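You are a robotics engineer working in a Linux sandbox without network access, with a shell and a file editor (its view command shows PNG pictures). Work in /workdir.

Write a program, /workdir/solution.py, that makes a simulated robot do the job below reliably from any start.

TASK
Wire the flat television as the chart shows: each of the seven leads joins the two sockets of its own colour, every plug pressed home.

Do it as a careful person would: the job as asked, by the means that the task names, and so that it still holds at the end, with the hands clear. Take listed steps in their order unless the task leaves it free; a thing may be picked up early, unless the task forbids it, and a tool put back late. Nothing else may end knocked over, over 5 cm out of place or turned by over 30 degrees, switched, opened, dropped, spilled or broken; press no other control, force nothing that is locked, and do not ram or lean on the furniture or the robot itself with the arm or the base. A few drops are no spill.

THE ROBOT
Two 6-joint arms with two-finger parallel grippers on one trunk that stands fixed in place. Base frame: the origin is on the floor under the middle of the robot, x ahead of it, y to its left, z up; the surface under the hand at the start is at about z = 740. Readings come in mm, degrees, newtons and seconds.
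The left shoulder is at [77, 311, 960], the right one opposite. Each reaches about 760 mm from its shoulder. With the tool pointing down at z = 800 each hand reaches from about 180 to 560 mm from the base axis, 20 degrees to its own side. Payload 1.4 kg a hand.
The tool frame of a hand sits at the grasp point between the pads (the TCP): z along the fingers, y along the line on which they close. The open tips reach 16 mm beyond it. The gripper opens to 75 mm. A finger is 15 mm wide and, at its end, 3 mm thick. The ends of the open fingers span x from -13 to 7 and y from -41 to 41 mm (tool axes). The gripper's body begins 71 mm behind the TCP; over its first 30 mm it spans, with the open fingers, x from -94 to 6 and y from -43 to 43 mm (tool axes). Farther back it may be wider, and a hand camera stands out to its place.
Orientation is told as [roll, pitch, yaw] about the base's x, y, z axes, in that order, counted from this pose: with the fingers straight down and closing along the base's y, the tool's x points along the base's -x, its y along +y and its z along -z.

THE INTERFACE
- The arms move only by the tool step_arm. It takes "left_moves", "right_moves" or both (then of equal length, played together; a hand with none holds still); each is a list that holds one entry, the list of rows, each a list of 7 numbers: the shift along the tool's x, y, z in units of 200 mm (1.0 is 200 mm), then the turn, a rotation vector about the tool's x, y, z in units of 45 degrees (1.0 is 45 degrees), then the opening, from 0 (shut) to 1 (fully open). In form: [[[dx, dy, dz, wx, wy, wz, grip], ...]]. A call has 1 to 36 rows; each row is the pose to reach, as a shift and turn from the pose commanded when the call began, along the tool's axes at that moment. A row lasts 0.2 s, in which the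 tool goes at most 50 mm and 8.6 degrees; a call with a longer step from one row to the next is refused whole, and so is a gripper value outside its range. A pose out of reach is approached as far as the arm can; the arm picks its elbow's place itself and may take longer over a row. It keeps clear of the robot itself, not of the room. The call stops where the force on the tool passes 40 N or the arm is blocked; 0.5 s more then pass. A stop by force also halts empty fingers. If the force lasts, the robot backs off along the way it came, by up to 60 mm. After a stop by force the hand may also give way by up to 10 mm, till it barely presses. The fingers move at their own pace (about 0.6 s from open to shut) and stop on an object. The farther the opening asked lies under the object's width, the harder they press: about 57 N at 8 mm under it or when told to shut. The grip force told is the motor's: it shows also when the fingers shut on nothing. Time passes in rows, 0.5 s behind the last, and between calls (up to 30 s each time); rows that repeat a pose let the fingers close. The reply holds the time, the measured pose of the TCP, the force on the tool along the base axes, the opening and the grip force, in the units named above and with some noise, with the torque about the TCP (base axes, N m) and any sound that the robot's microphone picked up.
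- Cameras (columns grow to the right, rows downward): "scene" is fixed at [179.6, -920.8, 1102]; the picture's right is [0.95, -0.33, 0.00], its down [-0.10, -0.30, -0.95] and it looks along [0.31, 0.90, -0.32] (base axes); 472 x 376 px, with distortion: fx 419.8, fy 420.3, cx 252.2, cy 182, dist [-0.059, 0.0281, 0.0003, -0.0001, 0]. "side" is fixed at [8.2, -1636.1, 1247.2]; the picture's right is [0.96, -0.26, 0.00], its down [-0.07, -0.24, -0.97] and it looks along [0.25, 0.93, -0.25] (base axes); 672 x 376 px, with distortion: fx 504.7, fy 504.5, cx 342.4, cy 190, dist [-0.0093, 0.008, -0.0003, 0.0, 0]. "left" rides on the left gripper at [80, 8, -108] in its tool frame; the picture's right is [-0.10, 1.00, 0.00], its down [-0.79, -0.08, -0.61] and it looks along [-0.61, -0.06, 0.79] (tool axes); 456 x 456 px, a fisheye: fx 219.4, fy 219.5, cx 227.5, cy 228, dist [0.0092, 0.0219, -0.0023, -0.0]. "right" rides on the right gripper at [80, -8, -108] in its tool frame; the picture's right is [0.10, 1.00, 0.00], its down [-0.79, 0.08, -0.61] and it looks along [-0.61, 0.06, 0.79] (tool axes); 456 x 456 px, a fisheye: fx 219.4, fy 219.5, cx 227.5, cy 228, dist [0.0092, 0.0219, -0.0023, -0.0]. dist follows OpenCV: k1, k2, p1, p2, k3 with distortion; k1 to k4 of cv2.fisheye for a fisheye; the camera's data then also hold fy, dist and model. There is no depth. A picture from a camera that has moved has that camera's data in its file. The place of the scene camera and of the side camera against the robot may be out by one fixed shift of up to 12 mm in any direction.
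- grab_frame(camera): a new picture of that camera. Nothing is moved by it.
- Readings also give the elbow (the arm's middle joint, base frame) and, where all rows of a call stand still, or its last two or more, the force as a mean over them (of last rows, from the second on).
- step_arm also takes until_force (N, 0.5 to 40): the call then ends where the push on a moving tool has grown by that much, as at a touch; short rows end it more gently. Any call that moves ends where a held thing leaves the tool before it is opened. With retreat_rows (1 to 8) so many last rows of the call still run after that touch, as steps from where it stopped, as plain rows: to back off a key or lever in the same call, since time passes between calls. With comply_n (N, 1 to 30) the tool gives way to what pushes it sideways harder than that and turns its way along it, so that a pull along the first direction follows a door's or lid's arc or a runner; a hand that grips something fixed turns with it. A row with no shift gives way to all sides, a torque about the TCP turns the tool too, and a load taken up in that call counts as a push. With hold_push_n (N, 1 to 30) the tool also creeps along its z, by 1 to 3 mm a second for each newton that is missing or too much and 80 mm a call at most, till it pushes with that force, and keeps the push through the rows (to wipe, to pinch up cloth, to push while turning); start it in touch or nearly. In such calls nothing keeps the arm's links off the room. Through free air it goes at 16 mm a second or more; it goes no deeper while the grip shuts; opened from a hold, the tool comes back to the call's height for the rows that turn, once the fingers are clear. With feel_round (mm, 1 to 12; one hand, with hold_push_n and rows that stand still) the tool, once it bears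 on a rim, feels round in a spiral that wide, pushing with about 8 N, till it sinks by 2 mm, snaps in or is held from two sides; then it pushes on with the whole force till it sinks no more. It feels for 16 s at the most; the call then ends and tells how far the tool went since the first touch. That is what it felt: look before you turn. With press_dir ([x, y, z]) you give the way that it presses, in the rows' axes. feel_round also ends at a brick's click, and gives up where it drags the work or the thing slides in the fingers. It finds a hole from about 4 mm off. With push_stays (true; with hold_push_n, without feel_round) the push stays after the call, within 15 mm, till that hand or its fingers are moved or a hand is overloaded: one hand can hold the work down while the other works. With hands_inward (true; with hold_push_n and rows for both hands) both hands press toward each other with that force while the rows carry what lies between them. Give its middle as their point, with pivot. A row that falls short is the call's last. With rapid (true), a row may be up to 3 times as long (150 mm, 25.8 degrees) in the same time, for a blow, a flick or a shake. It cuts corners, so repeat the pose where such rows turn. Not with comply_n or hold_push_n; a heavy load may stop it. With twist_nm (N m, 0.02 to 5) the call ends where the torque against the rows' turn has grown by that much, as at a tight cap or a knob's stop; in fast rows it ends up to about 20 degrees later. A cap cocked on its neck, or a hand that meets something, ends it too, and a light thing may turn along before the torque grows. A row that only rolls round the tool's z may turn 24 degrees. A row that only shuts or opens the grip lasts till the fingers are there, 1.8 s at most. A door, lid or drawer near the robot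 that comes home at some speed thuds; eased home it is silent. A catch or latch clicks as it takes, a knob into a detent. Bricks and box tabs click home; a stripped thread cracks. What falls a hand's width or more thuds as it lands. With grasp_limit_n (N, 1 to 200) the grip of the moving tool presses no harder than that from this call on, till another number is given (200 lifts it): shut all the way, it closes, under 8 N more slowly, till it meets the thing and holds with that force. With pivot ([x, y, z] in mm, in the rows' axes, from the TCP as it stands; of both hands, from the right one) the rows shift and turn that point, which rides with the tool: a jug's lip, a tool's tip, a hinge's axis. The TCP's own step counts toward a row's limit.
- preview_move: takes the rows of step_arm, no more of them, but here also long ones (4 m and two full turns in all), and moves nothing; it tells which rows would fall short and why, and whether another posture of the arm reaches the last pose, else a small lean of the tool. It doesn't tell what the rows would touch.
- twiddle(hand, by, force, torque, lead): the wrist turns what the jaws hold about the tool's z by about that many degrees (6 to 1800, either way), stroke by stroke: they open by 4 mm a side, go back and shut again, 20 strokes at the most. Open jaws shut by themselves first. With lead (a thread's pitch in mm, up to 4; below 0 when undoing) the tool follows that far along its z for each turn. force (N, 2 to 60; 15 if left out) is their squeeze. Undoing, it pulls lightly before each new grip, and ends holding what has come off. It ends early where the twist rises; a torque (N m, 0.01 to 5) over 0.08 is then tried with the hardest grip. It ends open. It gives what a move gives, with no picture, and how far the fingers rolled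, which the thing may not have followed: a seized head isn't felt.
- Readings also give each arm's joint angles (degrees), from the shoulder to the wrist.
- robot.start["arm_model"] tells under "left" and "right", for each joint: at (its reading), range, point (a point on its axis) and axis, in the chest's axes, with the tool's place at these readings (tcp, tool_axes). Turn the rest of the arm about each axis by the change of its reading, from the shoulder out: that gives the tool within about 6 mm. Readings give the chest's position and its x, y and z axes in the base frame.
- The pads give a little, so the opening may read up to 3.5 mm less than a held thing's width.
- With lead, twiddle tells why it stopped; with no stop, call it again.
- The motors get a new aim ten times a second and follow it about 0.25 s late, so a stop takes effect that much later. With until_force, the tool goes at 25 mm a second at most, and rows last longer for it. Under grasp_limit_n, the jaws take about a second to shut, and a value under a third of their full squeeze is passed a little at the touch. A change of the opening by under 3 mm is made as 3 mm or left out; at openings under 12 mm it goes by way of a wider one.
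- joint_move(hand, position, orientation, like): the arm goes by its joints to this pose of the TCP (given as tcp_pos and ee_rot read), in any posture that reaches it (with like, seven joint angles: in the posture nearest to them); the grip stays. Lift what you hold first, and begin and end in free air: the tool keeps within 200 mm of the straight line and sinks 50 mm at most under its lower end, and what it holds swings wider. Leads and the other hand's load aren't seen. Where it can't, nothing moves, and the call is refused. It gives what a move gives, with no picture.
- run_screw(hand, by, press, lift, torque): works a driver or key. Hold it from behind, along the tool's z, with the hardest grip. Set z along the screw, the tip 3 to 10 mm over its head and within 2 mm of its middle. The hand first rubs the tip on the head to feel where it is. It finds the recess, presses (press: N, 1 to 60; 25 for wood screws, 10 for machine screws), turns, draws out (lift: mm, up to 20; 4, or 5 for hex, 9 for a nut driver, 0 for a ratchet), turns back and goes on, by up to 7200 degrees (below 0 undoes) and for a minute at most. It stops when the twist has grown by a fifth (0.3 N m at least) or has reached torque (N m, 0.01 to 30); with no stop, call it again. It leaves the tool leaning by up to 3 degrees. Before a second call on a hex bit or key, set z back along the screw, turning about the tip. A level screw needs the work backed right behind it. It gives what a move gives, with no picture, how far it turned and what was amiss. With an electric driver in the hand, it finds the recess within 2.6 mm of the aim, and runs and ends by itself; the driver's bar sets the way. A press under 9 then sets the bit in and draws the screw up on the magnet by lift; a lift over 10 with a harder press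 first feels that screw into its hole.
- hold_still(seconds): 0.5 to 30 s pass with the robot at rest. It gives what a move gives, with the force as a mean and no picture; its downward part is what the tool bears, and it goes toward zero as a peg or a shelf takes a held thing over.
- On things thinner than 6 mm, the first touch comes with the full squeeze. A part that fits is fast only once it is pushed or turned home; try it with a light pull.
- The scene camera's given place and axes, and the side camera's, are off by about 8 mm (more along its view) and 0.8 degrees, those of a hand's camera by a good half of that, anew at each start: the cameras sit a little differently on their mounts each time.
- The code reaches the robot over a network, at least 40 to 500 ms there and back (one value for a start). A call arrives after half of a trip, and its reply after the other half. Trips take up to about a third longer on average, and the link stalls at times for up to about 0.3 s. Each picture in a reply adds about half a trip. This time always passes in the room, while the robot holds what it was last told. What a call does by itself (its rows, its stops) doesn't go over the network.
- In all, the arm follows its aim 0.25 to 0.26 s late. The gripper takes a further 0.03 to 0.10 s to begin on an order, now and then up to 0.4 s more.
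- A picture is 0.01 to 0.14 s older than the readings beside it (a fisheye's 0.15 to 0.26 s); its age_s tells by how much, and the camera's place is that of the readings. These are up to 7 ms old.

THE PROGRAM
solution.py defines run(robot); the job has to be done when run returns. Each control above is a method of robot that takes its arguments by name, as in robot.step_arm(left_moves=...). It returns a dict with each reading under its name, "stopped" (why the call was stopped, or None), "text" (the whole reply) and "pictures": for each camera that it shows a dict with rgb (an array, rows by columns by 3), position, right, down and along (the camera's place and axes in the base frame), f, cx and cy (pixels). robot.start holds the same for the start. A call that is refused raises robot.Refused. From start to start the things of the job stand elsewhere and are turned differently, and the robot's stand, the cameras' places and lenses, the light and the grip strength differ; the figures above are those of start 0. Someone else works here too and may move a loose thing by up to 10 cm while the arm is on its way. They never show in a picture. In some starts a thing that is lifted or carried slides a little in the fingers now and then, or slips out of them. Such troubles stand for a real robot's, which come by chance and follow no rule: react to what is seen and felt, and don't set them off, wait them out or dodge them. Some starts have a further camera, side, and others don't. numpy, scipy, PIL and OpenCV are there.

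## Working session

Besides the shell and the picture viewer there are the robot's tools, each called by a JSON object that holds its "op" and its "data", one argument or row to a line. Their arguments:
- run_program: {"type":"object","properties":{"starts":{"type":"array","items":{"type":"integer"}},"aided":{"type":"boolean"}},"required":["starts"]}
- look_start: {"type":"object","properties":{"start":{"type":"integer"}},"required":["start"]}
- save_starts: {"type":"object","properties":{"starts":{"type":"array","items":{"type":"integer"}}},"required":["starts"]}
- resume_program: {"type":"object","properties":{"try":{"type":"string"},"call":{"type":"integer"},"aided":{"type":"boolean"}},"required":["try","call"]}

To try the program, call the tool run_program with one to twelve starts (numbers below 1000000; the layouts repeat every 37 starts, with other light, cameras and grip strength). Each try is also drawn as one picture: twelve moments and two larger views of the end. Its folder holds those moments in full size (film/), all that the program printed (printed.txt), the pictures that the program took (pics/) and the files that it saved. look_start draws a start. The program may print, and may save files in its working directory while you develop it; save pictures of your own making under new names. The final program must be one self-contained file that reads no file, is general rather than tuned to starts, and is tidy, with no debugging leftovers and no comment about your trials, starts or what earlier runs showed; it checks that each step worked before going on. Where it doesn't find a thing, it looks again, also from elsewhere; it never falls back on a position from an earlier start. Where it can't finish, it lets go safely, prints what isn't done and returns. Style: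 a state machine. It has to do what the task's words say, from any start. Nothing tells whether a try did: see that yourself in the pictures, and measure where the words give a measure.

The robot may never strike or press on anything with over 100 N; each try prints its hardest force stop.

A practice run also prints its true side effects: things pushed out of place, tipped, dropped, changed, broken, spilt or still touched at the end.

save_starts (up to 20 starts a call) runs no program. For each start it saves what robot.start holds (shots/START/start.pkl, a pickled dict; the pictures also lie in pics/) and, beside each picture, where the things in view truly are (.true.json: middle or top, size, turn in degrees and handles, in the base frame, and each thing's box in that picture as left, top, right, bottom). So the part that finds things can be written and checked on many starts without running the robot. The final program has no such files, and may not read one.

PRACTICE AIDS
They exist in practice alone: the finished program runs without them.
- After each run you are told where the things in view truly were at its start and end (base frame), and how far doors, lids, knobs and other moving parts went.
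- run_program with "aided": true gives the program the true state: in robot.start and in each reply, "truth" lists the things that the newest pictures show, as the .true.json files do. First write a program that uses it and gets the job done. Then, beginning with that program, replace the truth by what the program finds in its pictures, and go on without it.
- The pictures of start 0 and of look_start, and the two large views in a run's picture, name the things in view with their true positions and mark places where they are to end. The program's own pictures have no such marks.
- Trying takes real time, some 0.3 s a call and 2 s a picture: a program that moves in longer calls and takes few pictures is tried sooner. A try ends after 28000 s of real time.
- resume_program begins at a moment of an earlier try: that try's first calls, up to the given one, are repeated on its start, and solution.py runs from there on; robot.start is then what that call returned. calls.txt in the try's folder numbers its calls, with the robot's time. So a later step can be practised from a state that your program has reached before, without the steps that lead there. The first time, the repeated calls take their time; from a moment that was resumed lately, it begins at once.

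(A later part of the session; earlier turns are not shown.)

{"op": "run_program", "data": {
  "starts": [42,45,48,51,52,54,55,56,37,40,53,83],
  "aided": true
}}

```text
start 42: the program ran to its end; ended at 1483 s after 771 calls; force stops 2, the hardest at 40 N; side effects: none; picture: runs/036_start42/film.png
truly, at the start (base frame, mm): brown lead middle [416.0, -224.0, 744.0]; brown plug middle [307.0, -204.0, 748.0], turned -101.0 degrees; brown plug middle [524.0, -246.0, 748.0], turned -104.0 degrees; orange lead middle [320.0, 538.0, 744.0]; orange plug middle [201.0, 559.0, 748.0], turned -100.0 degrees; orange plug middle [439.0, 517.0, 748.0], turned -100.0 degrees; red lead middle [319.0, -259.0, 744.0]; red plug middle [192.0, -275.0, 748.0], turned -83.0 degrees; red plug middle [446.0, -244.0, 748.0], turned -83.0 degrees; blue lead middle [321.0, 394.0, 744.0]; blue plug middle [202.0, 419.0, 748.0], turned -104.0 degrees; blue plug middle [440.0, 364.0, 748.0], turned -107.0 degrees; yellow lead middle [433.0, 380.0, 744.0]; yellow plug middle [306.0, 376.0, 748.0], turned -80.0 degrees; yellow plug middle [560.0, 370.0, 748.0], turned -95.0 degrees; white lead middle [333.0, -169.0, 744.0]
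truly, at the end (base frame, mm): brown lead middle [340.0, 294.0, 826.0]; brown plug middle [372.0, 259.0, 786.0], turned -178.0 degrees; brown plug middle [295.0, 288.0, 786.0], turned -180.0 degrees; orange lead middle [467.0, 213.0, 839.0]; orange plug middle [453.0, 265.0, 786.0], turned 1.0 degrees; orange plug middle [500.0, 169.0, 786.0], turned -1.0 degrees; red lead middle [404.0, 128.0, 795.0]; red plug middle [410.0, 65.0, 786.0], turned -179.0 degrees; red plug middle [409.0, 185.0, 786.0], turned -178.0 degrees; blue lead middle [446.0, 66.0, 821.0]; blue plug middle [499.0, 105.0, 786.0], turned 179.0 degrees; blue plug middle [440.0, 15.0, 786.0], turned -1.0 degrees; yellow lead middle [337.0, -56.0, 805.0]; yellow plug middle [415.0, -45.0, 786.0], turned 2.0 degrees; yellow plug middle [298.0, -69.0, 786.0], turned -180.0 degrees; white lead middle [308.0, 110.0, 806.0]
All seven leads are wired.
seated 14 cpu 202

start 45: the program ran to its end; ended at 1848 s after 997 calls; force stops 1, the hardest at 40 N; side effects: none; picture: runs/036_start45/film.png
truly, at the start (base frame, mm): brown lead middle [375.0, -212.0, 744.0]; brown plug middle [281.0, -154.0, 748.0], turned -122.0 degrees; brown plug middle [469.0, -271.0, 748.0], turned -122.0 degrees; orange lead middle [510.0, 512.0, 744.0]; orange plug middle [391.0, 533.0, 748.0], turned -100.0 degrees; orange plug middle [629.0, 491.0, 748.0], turned -100.0 degrees; red lead middle [464.0, -290.0, 744.0]; red plug middle [339.0, -317.0, 748.0], turned -78.0 degrees; red plug middle [589.0, -264.0, 748.0], turned -78.0 degrees; blue lead middle [397.0, 357.0, 744.0]; blue plug middle [275.0, 352.0, 748.0], turned -89.0 degrees; blue plug middle [518.0, 356.0, 748.0], turned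 -94.0 degrees; yellow lead middle [463.0, 356.0, 744.0]; yellow plug middle [342.0, 315.0, 748.0], turned -73.0 degrees; yellow plug middle [583.0, 402.0, 748.0], turned -68.0 degrees; white lead middle [533.0, -209.0, 744.0]
truly, at the end (base frame, mm): brown lead middle [447.0, 260.0, 825.0]; brown plug middle [415.0, 270.0, 786.0], turned 2.0 degrees; brown plug middle [491.0, 242.0, 786.0], turned 0.0 degrees; orange lead middle [590.0, 213.0, 794.0]; orange plug middle [574.0, 248.0, 786.0], turned 0.0 degrees; orange plug middle [620.0, 154.0, 786.0], turned -179.0 degrees; red lead middle [518.0, 165.0, 778.0]; red plug middle [473.0, 90.0, 771.0], turned -111.0 degrees; red plug middle [530.0, 167.0, 786.0], turned 1.0 degrees; blue lead middle [612.0, 39.0, 837.0]; blue plug middle [619.0, 89.0, 786.0], turned -178.0 degrees; blue plug middle [561.0, -3.0, 786.0], turned 180.0 degrees; yellow lead middle [479.0, -53.0, 837.0]; yellow plug middle [418.0, -86.0, 786.0], turned 1.0 degrees; yellow plug middle [536.0, -62.0, 786.0], turned 2.0 degrees; white lead middle [455.0, 115.0, 804.0]
All seven leads are wired.
seated 14 cpu 240

start 48: the program ran to its end; ended at 1886 s after 874 calls; force stops 0; side effects: none; picture: runs/036_start48/film.png
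truly, at the start (base frame, mm): brown lead middle [567.0, -304.0, 744.0]; brown plug middle [461.0, -334.0, 748.0], turned -74.0 degrees; brown plug middle [674.0, -274.0, 748.0], turned -74.0 degrees; orange lead middle [568.0, 309.0, 744.0]; orange plug middle [448.0, 325.0, 748.0], turned -98.0 degrees; orange plug middle [688.0, 292.0, 748.0], turned -98.0 degrees; red lead middle [546.0, -378.0, 744.0]; red plug middle [429.0, -430.0, 748.0], turned -66.0 degrees; red plug middle [663.0, -326.0, 748.0], turned -66.0 degrees; blue lead middle [515.0, 269.0, 744.0]; blue plug middle [393.0, 267.0, 748.0], turned -90.0 degrees; blue plug middle [636.0, 271.0, 748.0], turned -90.0 degrees; yellow lead middle [417.0, 281.0, 745.0]; yellow plug middle [293.0, 312.0, 748.0], turned -99.0 degrees; yellow plug middle [536.0, 234.0, 748.0], turned -116.0 degrees; white lead middle [500.0, -275.0, 744.0]
truly, at the end (base frame, mm): brown lead middle [442.0, 154.0, 812.0]; brown plug middle [489.0, 144.0, 786.0], turned 170.0 degrees; brown plug middle [421.0, 187.0, 786.0], turned 168.0 degrees; orange lead middle [558.0, 96.0, 810.0]; orange plug middle [570.0, 132.0, 786.0], turned -11.0 degrees; orange plug middle [596.0, 30.0, 786.0], turned 169.0 degrees; red lead middle [493.0, 3.0, 845.0]; red plug middle [485.0, -54.0, 786.0], turned 169.0 degrees; red plug middle [510.0, 64.0, 786.0], turned -12.0 degrees; blue lead middle [543.0, -70.0, 846.0]; blue plug middle [580.0, -33.0, 786.0], turned -13.0 degrees; blue plug middle [504.0, -110.0, 786.0], turned -12.0 degrees; yellow lead middle [384.0, -156.0, 806.0]; yellow plug middle [467.0, -164.0, 786.0], turned -13.0 degrees; yellow plug middle [347.0, -161.0, 786.0], turned -11.0 degrees; white lead middle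 [429.0, 15.0, 803.0]
All seven leads are wired.
seated 14 cpu 212

start 51: the program ran to its end; ended at 2245 s after 1057 calls; force stops 2, the hardest at 40 N; side effects: flat white b on the floor; picture: runs/036_start51/film.png
truly, at the start (base frame, mm): brown lead middle [376.0, -233.0, 744.0]; brown plug middle [266.0, -243.0, 748.0], turned -84.0 degrees; brown plug middle [486.0, -221.0, 748.0], turned -84.0 degrees; orange lead middle [525.0, 432.0, 745.0]; orange plug middle [405.0, 438.0, 748.0], turned -95.0 degrees; orange plug middle [645.0, 438.0, 748.0], turned -82.0 degrees; red lead middle [531.0, -348.0, 744.0]; red plug middle [405.0, -327.0, 748.0], turned -100.0 degrees; red plug middle [657.0, -370.0, 748.0], turned -100.0 degrees; blue lead middle [407.0, 345.0, 744.0]; blue plug middle [285.0, 349.0, 748.0], turned -92.0 degrees; blue plug middle [528.0, 340.0, 748.0], turned -92.0 degrees; yellow lead middle [498.0, 416.0, 744.0]; yellow plug middle [396.0, 358.0, 748.0], turned -84.0 degrees; yellow plug middle [541.0, 525.0, 748.0], turned -6.0 degrees; white lead middle [543.0, -142.0, 744.0]
truly, at the end (base frame, mm): brown lead middle [318.0, 273.0, 820.0]; brown plug middle [282.0, 260.0, 786.0], turned 4.0 degrees; brown plug middle [360.0, 237.0, 786.0], turned 2.0 degrees; orange lead middle [471.0, 213.0, 845.0]; orange plug middle [441.0, 247.0, 786.0], turned 5.0 degrees; orange plug middle [493.0, 156.0, 786.0], turned -178.0 degrees; red lead middle [383.0, 105.0, 838.0]; red plug middle [409.0, 45.0, 786.0], turned -178.0 degrees; red plug middle [401.0, 165.0, 786.0], turned -176.0 degrees; blue lead middle [445.0, 52.0, 833.0]; blue plug middle [495.0, 91.0, 786.0], turned 2.0 degrees; blue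 plug middle [442.0, -4.0, 786.0], turned -178.0 degrees; yellow lead middle [352.0, -79.0, 811.0]; yellow plug middle [421.0, -65.0, 786.0], turned 4.0 degrees; yellow plug middle [299.0, -84.0, 787.0], turned -1.0 degrees; white lead middle [118.0, -230.0, 33.0]
Not wired: white.
seated 12 cpu 386

start 52: the program ran to its end; ended at 1727 s after 780 calls; force stops 1, the hardest at 40 N; side effects: none; picture: runs/036_start52/film.png
truly, at the start (base frame, mm): brown lead middle [478.0, -287.0, 745.0]; brown plug middle [383.0, -230.0, 748.0], turned -128.0 degrees; brown plug middle [581.0, -322.0, 748.0], turned -102.0 degrees; orange lead middle [524.0, 447.0, 744.0]; orange plug middle [405.0, 431.0, 748.0], turned -82.0 degrees; orange plug middle [644.0, 464.0, 748.0], turned -82.0 degrees; red lead middle [532.0, -325.0, 744.0]; red plug middle [405.0, -310.0, 748.0], turned -97.0 degrees; red plug middle [659.0, -339.0, 748.0], turned -97.0 degrees; blue lead middle [578.0, 294.0, 744.0]; blue plug middle [458.0, 318.0, 748.0], turned -101.0 degrees; blue plug middle [697.0, 270.0, 748.0], turned -101.0 degrees; yellow lead middle [645.0, 327.0, 744.0]; yellow plug middle [524.0, 370.0, 748.0], turned -109.0 degrees; yellow plug middle [766.0, 285.0, 748.0], turned -109.0 degrees; white lead middle [480.0, -260.0, 744.0]
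truly, at the end (base frame, mm): brown lead middle [410.0, 198.0, 820.0]; brown plug middle [455.0, 204.0, 786.0], turned -176.0 degrees; brown plug middle [377.0, 228.0, 786.0], turned -178.0 degrees; orange lead middle [571.0, 169.0, 822.0]; orange plug middle [536.0, 212.0, 786.0], turned 4.0 degrees; orange plug middle [586.0, 119.0, 786.0], turned -176.0 degrees; red lead middle [488.0, 71.0, 844.0]; red plug middle [499.0, 10.0, 786.0], turned -176.0 degrees; red plug middle [494.0, 131.0, 786.0], turned 2.0 degrees; blue lead middle [537.0, 19.0, 823.0]; blue plug middle [586.0, 54.0, 786.0], turned 1.0 degrees; blue plug middle [531.0, -39.0, 786.0], turned 3.0 degrees; yellow lead middle [447.0, -141.0, 818.0]; yellow plug middle [391.0, -127.0, 786.0], turned -178.0 degrees; yellow plug middle [508.0, -100.0, 786.0], turned -176.0 degrees; white lead middle [420.0, 74.0, 804.0]
All seven leads are wired.
seated 14 cpu 199

start 54: the program ran to its end; ended at 2309 s after 1269 calls; force stops 1, the hardest at 40 N; side effects: none; picture: runs/036_start54/film.png
truly, at the start (base frame, mm): brown lead middle [413.0, -343.0, 744.0]; brown plug middle [306.0, -314.0, 748.0], turned -106.0 degrees; brown plug middle [520.0, -370.0, 748.0], turned -102.0 degrees; orange lead middle [425.0, 330.0, 744.0]; orange plug middle [305.0, 344.0, 748.0], turned -97.0 degrees; orange plug middle [544.0, 315.0, 748.0], turned -97.0 degrees; red lead middle [519.0, -385.0, 744.0]; red plug middle [396.0, -350.0, 748.0], turned -109.0 degrees; red plug middle [644.0, -411.0, 748.0], turned -101.0 degrees; blue lead middle [525.0, 237.0, 744.0]; blue plug middle [404.0, 246.0, 748.0], turned -98.0 degrees; blue plug middle [647.0, 239.0, 748.0],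 turned -88.0 degrees; yellow lead middle [543.0, 250.0, 745.0]; yellow plug middle [424.0, 295.0, 748.0], turned -107.0 degrees; yellow plug middle [658.0, 193.0, 748.0], turned -120.0 degrees; white lead middle [512.0, -309.0, 744.0]
truly, at the end (base frame, mm): brown lead middle [388.0, 179.0, 804.0]; brown plug middle [443.0, 161.0, 786.0], turned 177.0 degrees; brown plug middle [369.0, 191.0, 786.0], turned 179.0 degrees; orange lead middle [557.0, 124.0, 831.0]; orange plug middle [526.0, 162.0, 786.0], turned 176.0 degrees; orange plug middle [568.0, 65.0, 786.0], turned 176.0 degrees; red lead middle [479.0, 42.0, 800.0]; red plug middle [477.0, 84.0, 786.0], turned 177.0 degrees; red plug middle [472.0, -36.0, 786.0], turned 178.0 degrees; blue lead middle [540.0, -41.0, 843.0]; blue plug middle [563.0, 1.0, 786.0], turned 177.0 degrees; blue plug middle [500.0, -88.0, 786.0], turned 176.0 degrees; yellow lead middle [400.0, -147.0, 802.0]; yellow plug middle [472.0, -147.0, 786.0], turned -1.0 degrees; yellow plug middle [354.0, -164.0, 786.0], turned 177.0 degrees; white lead middle [378.0, 27.0, 799.0]
All seven leads are wired.
seated 14 cpu 359

start 55: the program ran to its end; ended at 1457 s after 644 calls; force stops 1, the hardest at 40 N; side effects: none; picture: runs/036_start55/film.png
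truly, at the start (base frame, mm): brown lead middle [387.0, -173.0, 745.0]; brown plug middle [281.0, -149.0, 748.0], turned -111.0 degrees; brown plug middle [493.0, -158.0, 748.0], turned -70.0 degrees; orange lead middle [313.0, 539.0, 744.0]; orange plug middle [193.0, 547.0, 748.0], turned -93.0 degrees; orange plug middle [434.0, 533.0, 748.0], turned -91.0 degrees; red lead middle [450.0, -304.0, 744.0]; red plug middle [327.0, -268.0, 748.0], turned -106.0 degrees; red plug middle [572.0, -340.0, 748.0], turned -107.0 degrees; blue lead middle [490.0, 372.0, 744.0]; blue plug middle [368.0, 380.0, 748.0], turned -94.0 degrees; blue plug middle [611.0, 364.0, 748.0], turned -94.0 degrees; yellow lead middle [325.0, 430.0, 744.0]; yellow plug middle [204.0, 389.0, 748.0], turned -71.0 degrees; yellow plug middle [447.0, 472.0, 748.0], turned -71.0 degrees; white lead middle [362.0, -162.0, 744.0]
truly, at the end (base frame, mm): brown lead middle [285.0, 271.0, 806.0]; brown plug middle [252.0, 307.0, 786.0], turned 4.0 degrees; brown plug middle [329.0, 283.0, 786.0], turned 4.0 degrees; orange lead middle [439.0, 257.0, 844.0]; orange plug middle [411.0, 293.0, 786.0], turned 4.0 degrees; orange plug middle [462.0, 200.0, 786.0], turned -179.0 degrees; red lead middle [383.0, 151.0, 848.0]; red plug middle [376.0, 90.0, 786.0], turned 2.0 degrees; red plug middle [370.0, 211.0, 786.0], turned 5.0 degrees; blue lead middle [425.0, 86.0, 843.0]; blue plug middle [463.0, 135.0, 786.0], turned 3.0 degrees; blue plug middle [409.0, 42.0, 786.0], turned 1.0 degrees; yellow lead middle [325.0, -57.0, 805.0]; yellow plug middle [387.0, -19.0, 786.0], turned 4.0 degrees; yellow plug middle [270.0, -48.0, 786.0], turned 4.0 degrees; white lead middle [271.0, 126.0,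 824.0]
All seven leads are wired.
seated 14 cpu 166

start 56: the program ran to its end; ended at 1866 s after 921 calls; force stops 0; side effects: none; picture: runs/036_start56/film.png
truly, at the start (base frame, mm): brown lead middle [558.0, -278.0, 744.0]; brown plug middle [448.0, -288.0, 748.0], turned -85.0 degrees; brown plug middle [668.0, -269.0, 748.0], turned -86.0 degrees; orange lead middle [441.0, 460.0, 744.0]; orange plug middle [324.0, 432.0, 748.0], turned -77.0 degrees; orange plug middle [559.0, 488.0, 748.0], turned -77.0 degrees; red lead middle [448.0, -298.0, 744.0]; red plug middle [320.0, -308.0, 748.0], turned -85.0 degrees; red plug middle [576.0, -287.0, 748.0], turned -86.0 degrees; blue lead middle [460.0, 300.0, 744.0]; blue plug middle [339.0, 286.0, 748.0], turned -83.0 degrees; blue plug middle [581.0, 314.0, 748.0], turned -84.0 degrees; yellow lead middle [457.0, 389.0, 744.0]; yellow plug middle [338.0, 341.0, 748.0], turned -67.0 degrees; yellow plug middle [576.0, 436.0, 748.0], turned -68.0 degrees; white lead middle [472.0, -222.0, 744.0]
truly, at the end (base frame, mm): brown lead middle [346.0, 180.0, 809.0]; brown plug middle [387.0, 187.0, 786.0], turned 177.0 degrees; brown plug middle [312.0, 218.0, 786.0], turned -1.0 degrees; orange lead middle [490.0, 149.0, 844.0]; orange plug middle [469.0, 189.0, 786.0], turned -1.0 degrees; orange plug middle [511.0, 93.0, 786.0], turned 176.0 degrees; red lead middle [423.0, 52.0, 849.0]; red plug middle [416.0, -10.0, 786.0], turned -2.0 degrees; red plug middle [421.0, 111.0, 786.0], turned 0.0 degrees; blue lead middle [484.0, -23.0, 844.0]; blue plug middle [507.0, 28.0, 786.0], turned 178.0 degrees; blue plug middle [444.0, -61.0, 786.0], turned 176.0 degrees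; yellow lead middle [339.0, -125.0, 819.0]; yellow plug middle [417.0, -120.0, 786.0], turned -3.0 degrees; yellow plug middle [298.0, -138.0, 786.0], turned 176.0 degrees; white lead middle [313.0, 35.0, 829.0]
All seven leads are wired.
seated 14 cpu 285

start 37: the program ran to its end; ended at 1794 s after 842 calls; force stops 1, the hardest at 40 N; side effects: none; picture: runs/036_start37/film.png
truly, at the start (base frame, mm): brown lead middle [603.0, -294.0, 744.0]; brown plug middle [500.0, -335.0, 748.0], turned -69.0 degrees; brown plug middle [706.0, -254.0, 748.0], turned -69.0 degrees; orange lead middle [415.0, 338.0, 744.0]; orange plug middle [306.0, 286.0, 748.0], turned -64.0 degrees; orange plug middle [524.0, 391.0, 748.0], turned -64.0 degrees; red lead middle [591.0, -430.0, 744.0]; red plug middle [470.0, -473.0, 748.0], turned -71.0 degrees; red plug middle [712.0, -388.0, 748.0], turned -71.0 degrees; blue lead middle [479.0, 258.0, 744.0]; blue plug middle [357.0, 267.0, 748.0], turned -94.0 degrees; blue plug middle [600.0, 248.0, 748.0], turned -94.0 degrees; yellow lead middle [538.0, 290.0, 744.0]; yellow plug middle [410.0, 295.0, 748.0], turned -92.0 degrees; yellow plug middle [666.0, 287.0, 748.0], turned -92.0 degrees; white lead middle [489.0, -271.0, 744.0]
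truly, at the end (base frame, mm): brown lead middle [393.0, 159.0, 806.0]; brown plug middle [446.0, 142.0, 786.0], turned 171.0 degrees; brown plug middle [376.0, 183.0, 786.0], turned -10.0 degrees; orange lead middle [541.0, 80.0, 844.0]; orange plug middle [528.0, 132.0, 786.0], turned 168.0 degrees; orange plug middle [557.0, 31.0, 786.0], turned 168.0 degrees; red lead middle [438.0, -9.0, 819.0]; red plug middle [448.0, -57.0, 786.0], turned 169.0 degrees; red plug middle [470.0, 61.0, 786.0], turned -12.0 degrees; blue lead middle [494.0, -63.0, 821.0]; blue plug middle [469.0, -111.0, 786.0], turned -8.0 degrees; blue plug middle [543.0, -33.0, 786.0], turned 172.0 degrees; yellow lead middle [365.0, -141.0, 821.0]; yellow plug middle [434.0, -166.0, 786.0], turned -9.0 degrees; yellow plug middle [314.0, -168.0, 786.0], turned -12.0 degrees; white lead middle [355.0, 7.0, 816.0]
All seven leads are wired.
seated 14 cpu 238

start 40: the program ran to its end; ended at 2390 s after 1135 calls; force stops 3, the hardest at 40 N; side effects: none; picture: runs/036_start40/film.png
truly, at the start (base frame, mm): brown lead middle [314.0, -205.0, 744.0]; brown plug middle [206.0, -185.0, 748.0], turned -100.0 degrees; brown plug middle [423.0, -224.0, 748.0], turned -100.0 degrees; orange lead middle [319.0, 539.0, 744.0]; orange plug middle [198.0, 542.0, 748.0], turned -92.0 degrees; orange plug middle [440.0, 535.0, 748.0], turned -92.0 degrees; red lead middle [508.0, -277.0, 744.0]; red plug middle [380.0, -278.0, 748.0], turned -90.0 degrees; red plug middle [636.0, -276.0, 748.0], turned -90.0 degrees; blue lead middle [301.0, 358.0, 744.0]; blue plug middle [180.0, 354.0, 748.0], turned -88.0 degrees; blue plug middle [423.0, 362.0, 748.0], turned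 -88.0 degrees; yellow lead middle [338.0, 382.0, 744.0]; yellow plug middle [210.0, 389.0, 748.0], turned -93.0 degrees; yellow plug middle [466.0, 374.0, 748.0], turned -93.0 degrees; white lead middle [393.0, -183.0, 744.0]
truly, at the end (base frame, mm): brown lead middle [320.0, 272.0, 804.0]; brown plug middle [374.0, 263.0, 786.0], turned 177.0 degrees; brown plug middle [299.0, 294.0, 786.0], turned 180.0 degrees; orange lead middle [477.0, 224.0, 846.0]; orange plug middle [456.0, 266.0, 786.0], turned -1.0 degrees; orange plug middle [499.0, 169.0, 786.0], turned 176.0 degrees; red lead middle [402.0, 124.0, 840.0]; red plug middle [404.0, 66.0, 786.0], turned 178.0 degrees; red plug middle [408.0, 187.0, 786.0], turned -4.0 degrees; blue lead middle [444.0, 77.0, 830.0]; blue plug middle [494.0, 105.0, 786.0], turned -3.0 degrees; blue plug middle [432.0, 15.0, 786.0], turned -2.0 degrees; yellow lead middle [331.0, -57.0, 820.0]; yellow plug middle [405.0, -43.0, 786.0], turned -1.0 degrees; yellow plug middle [287.0, -61.0, 786.0], turned -3.0 degrees; white lead middle [338.0, 99.0, 806.0]
All seven leads are wired.
seated 14 cpu 526

start 53: the program ran to its end; ended at 1586 s after 739 calls; force stops 2, the hardest at 40 N; side effects: none; picture: runs/036_start53/film.png
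truly, at the start (base frame, mm): brown lead middle [352.0, -216.0, 744.0]; brown plug middle [243.0, -229.0, 748.0], turned -83.0 degrees; brown plug middle [462.0, -203.0, 748.0], turned -83.0 degrees; orange lead middle [331.0, 572.0, 744.0]; orange plug middle [219.0, 618.0, 748.0], turned -112.0 degrees; orange plug middle [443.0, 526.0, 748.0], turned -112.0 degrees; red lead middle [510.0, -280.0, 744.0]; red plug middle [382.0, -272.0, 748.0], turned -94.0 degrees; red plug middle [637.0, -289.0, 748.0], turned -94.0 degrees; blue lead middle [312.0, 394.0, 744.0]; blue plug middle [190.0, 387.0, 748.0], turned -87.0 degrees; blue plug middle [433.0, 401.0, 748.0], turned -87.0 degrees; yellow lead middle [486.0, 478.0, 744.0]; yellow plug middle [367.0, 428.0, 748.0], turned -67.0 degrees; yellow plug middle [604.0, 527.0, 748.0], turned -67.0 degrees; white lead middle [327.0, -152.0, 744.0]
truly, at the end (base frame, mm): brown lead middle [302.0, 292.0, 806.0]; brown plug middle [354.0, 286.0, 786.0], turned -170.0 degrees; brown plug middle [275.0, 301.0, 786.0], turned -170.0 degrees; orange lead middle [459.0, 239.0, 818.0]; orange plug middle [434.0, 305.0, 786.0], turned -170.0 degrees; orange plug middle [495.0, 218.0, 786.0], turned 8.0 degrees; red lead middle [416.0, 160.0, 849.0]; red plug middle [422.0, 99.0, 786.0], turned 9.0 degrees; red plug middle [403.0, 219.0, 786.0], turned 11.0 degrees; blue lead middle [464.0, 109.0, 809.0]; blue plug middle [504.0, 153.0, 786.0], turned -170.0 degrees; blue plug middle [460.0, 55.0, 786.0], turned 7.0 degrees; yellow lead middle [375.0, -35.0, 802.0]; yellow plug middle [445.0, -9.0, 786.0], turned 11.0 degrees; yellow plug middle [332.0, -50.0, 786.0], turned -172.0 degrees; white lead middle [316.0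, 130.0, 830.0]
All seven leads are wired.
seated 14 cpu 169

start 83: the program ran to its end; ended at 1884 s after 790 calls; force stops 0; side effects: none; picture: runs/036_start83/film.png
truly, at the start (base frame, mm): brown lead middle [619.0, -281.0, 744.0]; brown plug middle [526.0, -340.0, 748.0], turned -57.0 degrees; brown plug middle [712.0, -221.0, 748.0], turned -57.0 degrees; orange lead middle [450.0, 478.0, 744.0]; orange plug middle [329.0, 491.0, 748.0], turned -96.0 degrees; orange plug middle [570.0, 465.0, 748.0], turned -96.0 degrees; red lead middle [499.0, -369.0, 744.0]; red plug middle [372.0, -355.0, 748.0], turned -96.0 degrees; red plug middle [627.0, -383.0, 748.0], turned -96.0 degrees; blue lead middle [453.0, 329.0, 744.0]; blue plug middle [332.0, 345.0, 748.0], turned -98.0 degrees; blue plug middle [573.0, 311.0, 748.0], turned -98.0 degrees; yellow lead middle [464.0, 374.0, 744.0]; yellow plug middle [337.0, 389.0, 748.0], turned -97.0 degrees; yellow plug middle [592.0, 359.0, 748.0], turned -97.0 degrees; white lead middle [518.0, -242.0, 744.0]
truly, at the end (base frame, mm): brown lead middle [438.0, 233.0, 816.0]; brown plug middle [468.0, 211.0, 786.0], turned 177.0 degrees; brown plug middle [394.0, 244.0, 786.0], turned -3.0 degrees; orange lead middle [574.0, 159.0, 834.0]; orange plug middle [551.0, 212.0, 786.0], turned -1.0 degrees; orange plug middle [591.0, 115.0, 786.0], turned 178.0 degrees; red lead middle [488.0, 75.0, 846.0]; red plug middle [494.0, 15.0, 786.0], turned 178.0 degrees; red plug middle [501.0, 135.0, 786.0], turned -3.0 degrees; blue lead middle [528.0, 8.0, 808.0]; blue plug middle [585.0, 50.0, 786.0], turned 175.0 degrees; blue plug middle [522.0, -37.0, 786.0], turned -5.0 degrees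; yellow lead middle [416.0, -104.0, 812.0]; yellow plug middle [493.0, -96.0, 786.0], turned -3.0 degrees; yellow plug middle [374.0, -112.0, 786.0], turned 176.0 degrees; white lead middle [404.0, 64.0, 805.0]
All seven leads are wired.
seated 14 cpu 226
```

```bash
cd /workdir && ls && python sm.py 036 2>&1 | cut -c1-900
```

```text
__pycache__
build.sh
dev
l2.sh
lg.sh
log.txt
pics
runs
shots
sm.py
solution.py
src
start0
up.py
v
37: [None] SV#0 [green] F#32 TH#47 TH#62 S#80-+P S#106+P [orange] F#120 TO#135 TH#155!bad TH#177 S#195+P TO#213 S#230+P [white] F#244 TH#259 TO#280 TH#300!gives TH#320 S#338+P TO#352 S#369+P [red] F#381 TO#402 TH#420 S#440+P TO#456 S#473+P [blue] F#485 TH#500 TO#514 TH#534 S#555+P TO#569 S#586-+P [yellow] F#615 TH#630 TO#643 TH#663 S#680+P TO#694 S#711+P [brown] F#723 TH#740 TO#755 TH#775 S#790+P TO#806 S#823+P [None] I#835 END#841
40: [None] SV#0 [green] F#32 TO#47 TO#64 TH#81!bad S#100+P TO#114 TO#131 S#148+P [white] F#162 TH#177 TO#190 TH#210 S#225-!shift TH#238!noplug TH#247!noplug TH#253!noplug LAY#262 F#266 TH#281 TO#299 TH#319!meet TO#347 TH#364!OOR TH#373!OOR TH#377!meet TH#411!meet LAY#443 [red] F#447 TO#462 TO#479 TH#499 S#515+P S#534+P [blue] F#546 TO#563 TH#576 S#593-+P S#619+P [brown] F#634 TH#649 S#664+P TO#678 S#691+P [yellow] F#705 TH#720 S#735-+P TO#764 S#779-+P [orange] F#809 TO#824 TH#841 S#861+P TO#875 S#892+P [white] F#906 TO#921 TH#941!meet TH#973!meet TH#1001 S#1040+P TO#1058 TO#1075 S#1092-+P [None] I#1126 END#1132
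42: [None] SV#0 [green] F#32 TO#47 TH#60!gives TH#78 S#93+P TO#107 TO#124 S#141-+P [white] F#165 TH#180 S#198+P TO#212!bad TO#225 TO#245 S#262+P [red] F#276 TO#291!bad TO#304 TH#321 S#334+P TO#349 S#366+P [blue] F#382 TO#397 TH#410 S#427+P S#443+P [yellow] F#457 TH#472 TO#485!reach TO#493 TH#516 S#529+P TO#546 S#563+P [orange] F#577 TO#592 TH#609 S#623+P TO#637 S#654+P [brown] F#670(thud)!DROP F#687 TH#702 S#719+P TO#733 S#746+P [None] I#761 END#770
45: [None] SV#0 [blue] F#32 TO#49 TH#66 S#81+P S#96+P [green] F#114 TO#133 TO#150 TH#167!gives TH#185 S#200+P TO#215 TO#232 S#249+P [orange] F#263 TO#278 TH#295!bad TH#317 S#335+P TO#358 S#373----+P [white] F#438 TO#453 TO#470 TH#483 S#498+P S#514+P [yellow] F#528 TO#543 TO#566!bad TO#579 TO#592!bad TO#605 TO#618 TH#635!bad S#656+P TO#673 TO#690 S#707+P [red] F#725 TH#740 TO#755 TH#775 S#790+P(pop) TO#813 S#826--+P [None] I#863 [brown] F#869 TH#884 S#903+P TO#919!bad TO#938 TO#956 S#973+P [None] I#987 END#996
48: [None] SV#0 [blue] F#32 TO#47 TO#64!bad TO#77 TO#90 TH#103 S#118+p+P S#175+P [green] F#191 TO#206 TH#219 S#232+P S#246-+P [yellow] F#273 TH#288 S#307-+P TO#336 S#351-+P [orange] F#383 TO#398 TH#415 S#432+P TO#457 S#470-+P [white] F#493 TO#508 TO#525!reach TH#529 TH#544 S#560-+P S#587--+P [red] F#615 TH#630 TO#643 TH#666 S#684+P TO#698 S#713+P [brown] F#729 TH#746 TO#761 TH#784!gives TH#802 S#820+P TO#834 S#851+P [None] I#864 END#873
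51: [None] SV#0 [red] F#32 TO#47 TO#64 TH#81 S#94+P S#108+P [brown] F#120 TH#141 S#158+P S#171+P [white] F#186 TO#201 TH#218(thud)!DROP F#223!reach F#228!reach F#233!gives F#253!gives F#280!gives F#300!gives F#318!pinch [green] F#333 TH#350 S#363+P TO#378 S#391---+P [blue] F#424 TO#439 TO#456 TH#474!gives TH#492 S#506+P TO#522 TO#539 S#556+P [yellow] F#572 TH#587 TO#602 TH#622 S#640+P TO#656 S#673+P [orange] F#687 TO#702 TH#719 S#736+P TO#752 S#769+P [white] F#783!pinch F#798!pinch F#815!pinch F#830!pinch F#845!pinch F#860!pinch F#877!pinch F#894!pinch F#909!pinch F#924!pinch F#939!pinch F#954!gives F#972!pinch F#987!pinch F#1002!gives(pop) [None] I#1028 [white] F#1034!pinch [None] I#1050 END#1056
52: [None] SV#0 [blue] F#32 TO#47 TO#64 TH#77 S#90+P S#109+P [green] F#125 TO#140 TO#157 TH#178 S#195-+P S#221+P [orange] F#237 TO#252 TH#269 S#285+P TO#310 S#329+P [white] F#354 TO#369 TO#386 TH#402!OOR TH#406 S#419+P S#435+P [red] F#449 TH#464 TO#479 TH#499 S#512+P TO#526 S#541+P [yellow] F#560 TO#575 TO#592 TH#607 S#622+P S#638+P [brown] F#656 TH#671 TO#686 TH#706 S#723+P TO#739 S#756+P [None] I#770 END#779
53: [None] SV#0 [green] F#32 TH#49 S#64+P S#80-+P [white] F#109 TH#124 S#144+P TO#161 S#178+P [red] F#193 TO#208 TO#225 TH#242 S#257+P S#279+P [blue] F#290 TO#305 TH#318 S#331+P S#352------!noin S#410---+P [yellow] F#445 TH#460 TO#473 TH#493 S#508-+P TO#537 S#554+P [orange] F#566 TO#581 TH#598 S#613+P TO#629 S#646+P [brown] F#658 TH#673 S#691+P TO#703 S#718+P [None] I#732 END#738
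54: [None] SV#0 [blue] F#32 TH#47 TH#62 S#81+P S#102-+P [green] F#132 TH#147 S#162+P S#176+P [orange] F#192 TO#207 TH#224 S#238+P TO#261 S#278+P [white] F#292 TH#307 TO#324 TH#344!noplug TH#350 S#368+P TO#382!bad TO#399 TO#416!bad TO#433!bad TO#456 S#473!shift TO#476!pinch TO#493!pinch TO#510!pinch TO#527!pinch TO#544!pinch LAY#561 [yellow] F#563 TH#578 TO#591 TH#611 S#624+P TO#639 S#656+P [red] F#670 TO#685 TO#702!bad TO#715 TO#728!bad TO#741 TO#754 TH#767!gives TH#787 S#802+P S#821-+P [brown] F#853 TH#868 S#883+P TO#896 S#909+P [white] U#925(pop) TH#942 S#960+P TO#974 TO#991 S#1009!tv S#1015!shift TO#1021!gives TO#1044!gives TO#1067!gives TO#1090!gives LAY#1114 U#1116(pop) TH#1133 S#1153+P TO#1167 TO#1184 S#1201!tv S#1206!tv TO#1211!bad TO#1228 S#1245+P [None] I#1259 END#1268
55: [None] SV#0 [green] F#32 TO#53 TH#66 S#81+P S#93+P [white] F#108 TH#123 TO#136 TH#156 S#171+P TO#184 S#201+P [red] F#213 TH#228 S#243+P S#259+P [blue] F#272 TO#287 TO#305 TH#322 S#335+P S#349+P [orange] F#365 TO#380 TH#397 S#412+P TO#425 S#442+P [yellow] F#455 TH#470 S#491+P TO#507 S#522-+P [brown] F#542 TO#559 TH#576 S#589+P TO#606 S#623+P [None] I#637 END#643
56: [None] SV#0 [green] F#32!gives F#50 TH#71 S#86-+P S#111+P [white] F#127 TH#142!gives TH#162!gives TO#182!pinch TH#208 TO#221 TH#241 S#276+P TO#290 S#307+P [red] F#321 TH#340 S#355+P S#370+P [blue] F#385 TO#402 TO#419 TH#436 S#452+P S#464+P [yellow] F#476 TH#491 TO#506 TH#526!bad TH#556!meet TH#587 S#606+P TO#619 S#636+P [orange] F#650 TO#665 TH#682!bad TH#701 S#717+P TO#731 S#748+P [brown] F#763 TO#780 TO#797 TH#814!gives TH#826 S#839+P TO#859 TO#879 S#896+P [None] I#911 END#920
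83: [None] SV#0 [blue] F#32 TO#47 TH#60 S#75+P S#91+P [green] F#109 TO#124!pinch TO#150 TH#167 S#185+P TO#202 S#219+P [yellow] F#233 TH#248 TO#263 TH#283 S#310+P TO#322 S#339+P [orange] F#352 TO#367 TH#384 S#405+P TO#419 S#436+P [white] F#451 TH#466 TO#481 TH#501 S#519+P TO#531 S#548+P [red] F#560 TH#575 TO#590 TH#610 S#625+P TO#639 S#654+P [brown] F#671 TH#686 TO#699 TH#719 S#734+P TO#748 S#765+P [None] I#780 END#789
{'END': 12, 'F': 111, 'F!DROP': 1, 'F!gives': 7, 'F!pinch': 15, 'F!reach': 2, 'I': 14, 'LAY': 4, 'S': 175, 'S!noin': 1, 'S!shift': 3, 'S!tv': 3, 'SV': 12, 'TH': 139, 'TH!DROP': 1, 'TH!OOR': 3, 'TH!bad': 6, 'TH!gives': 9, 'TH!meet': 6, 'TH!noplug': 4, 'TO': 185, 'TO!bad': 12, 'TO!gives': 4, 'TO!pinch': 7, 'TO!reach': 2, 'U': 2, 'enterFalse': 40, 'enterTrue': 169, 'pressFalse': 1, 'pressTrue': 168}
```

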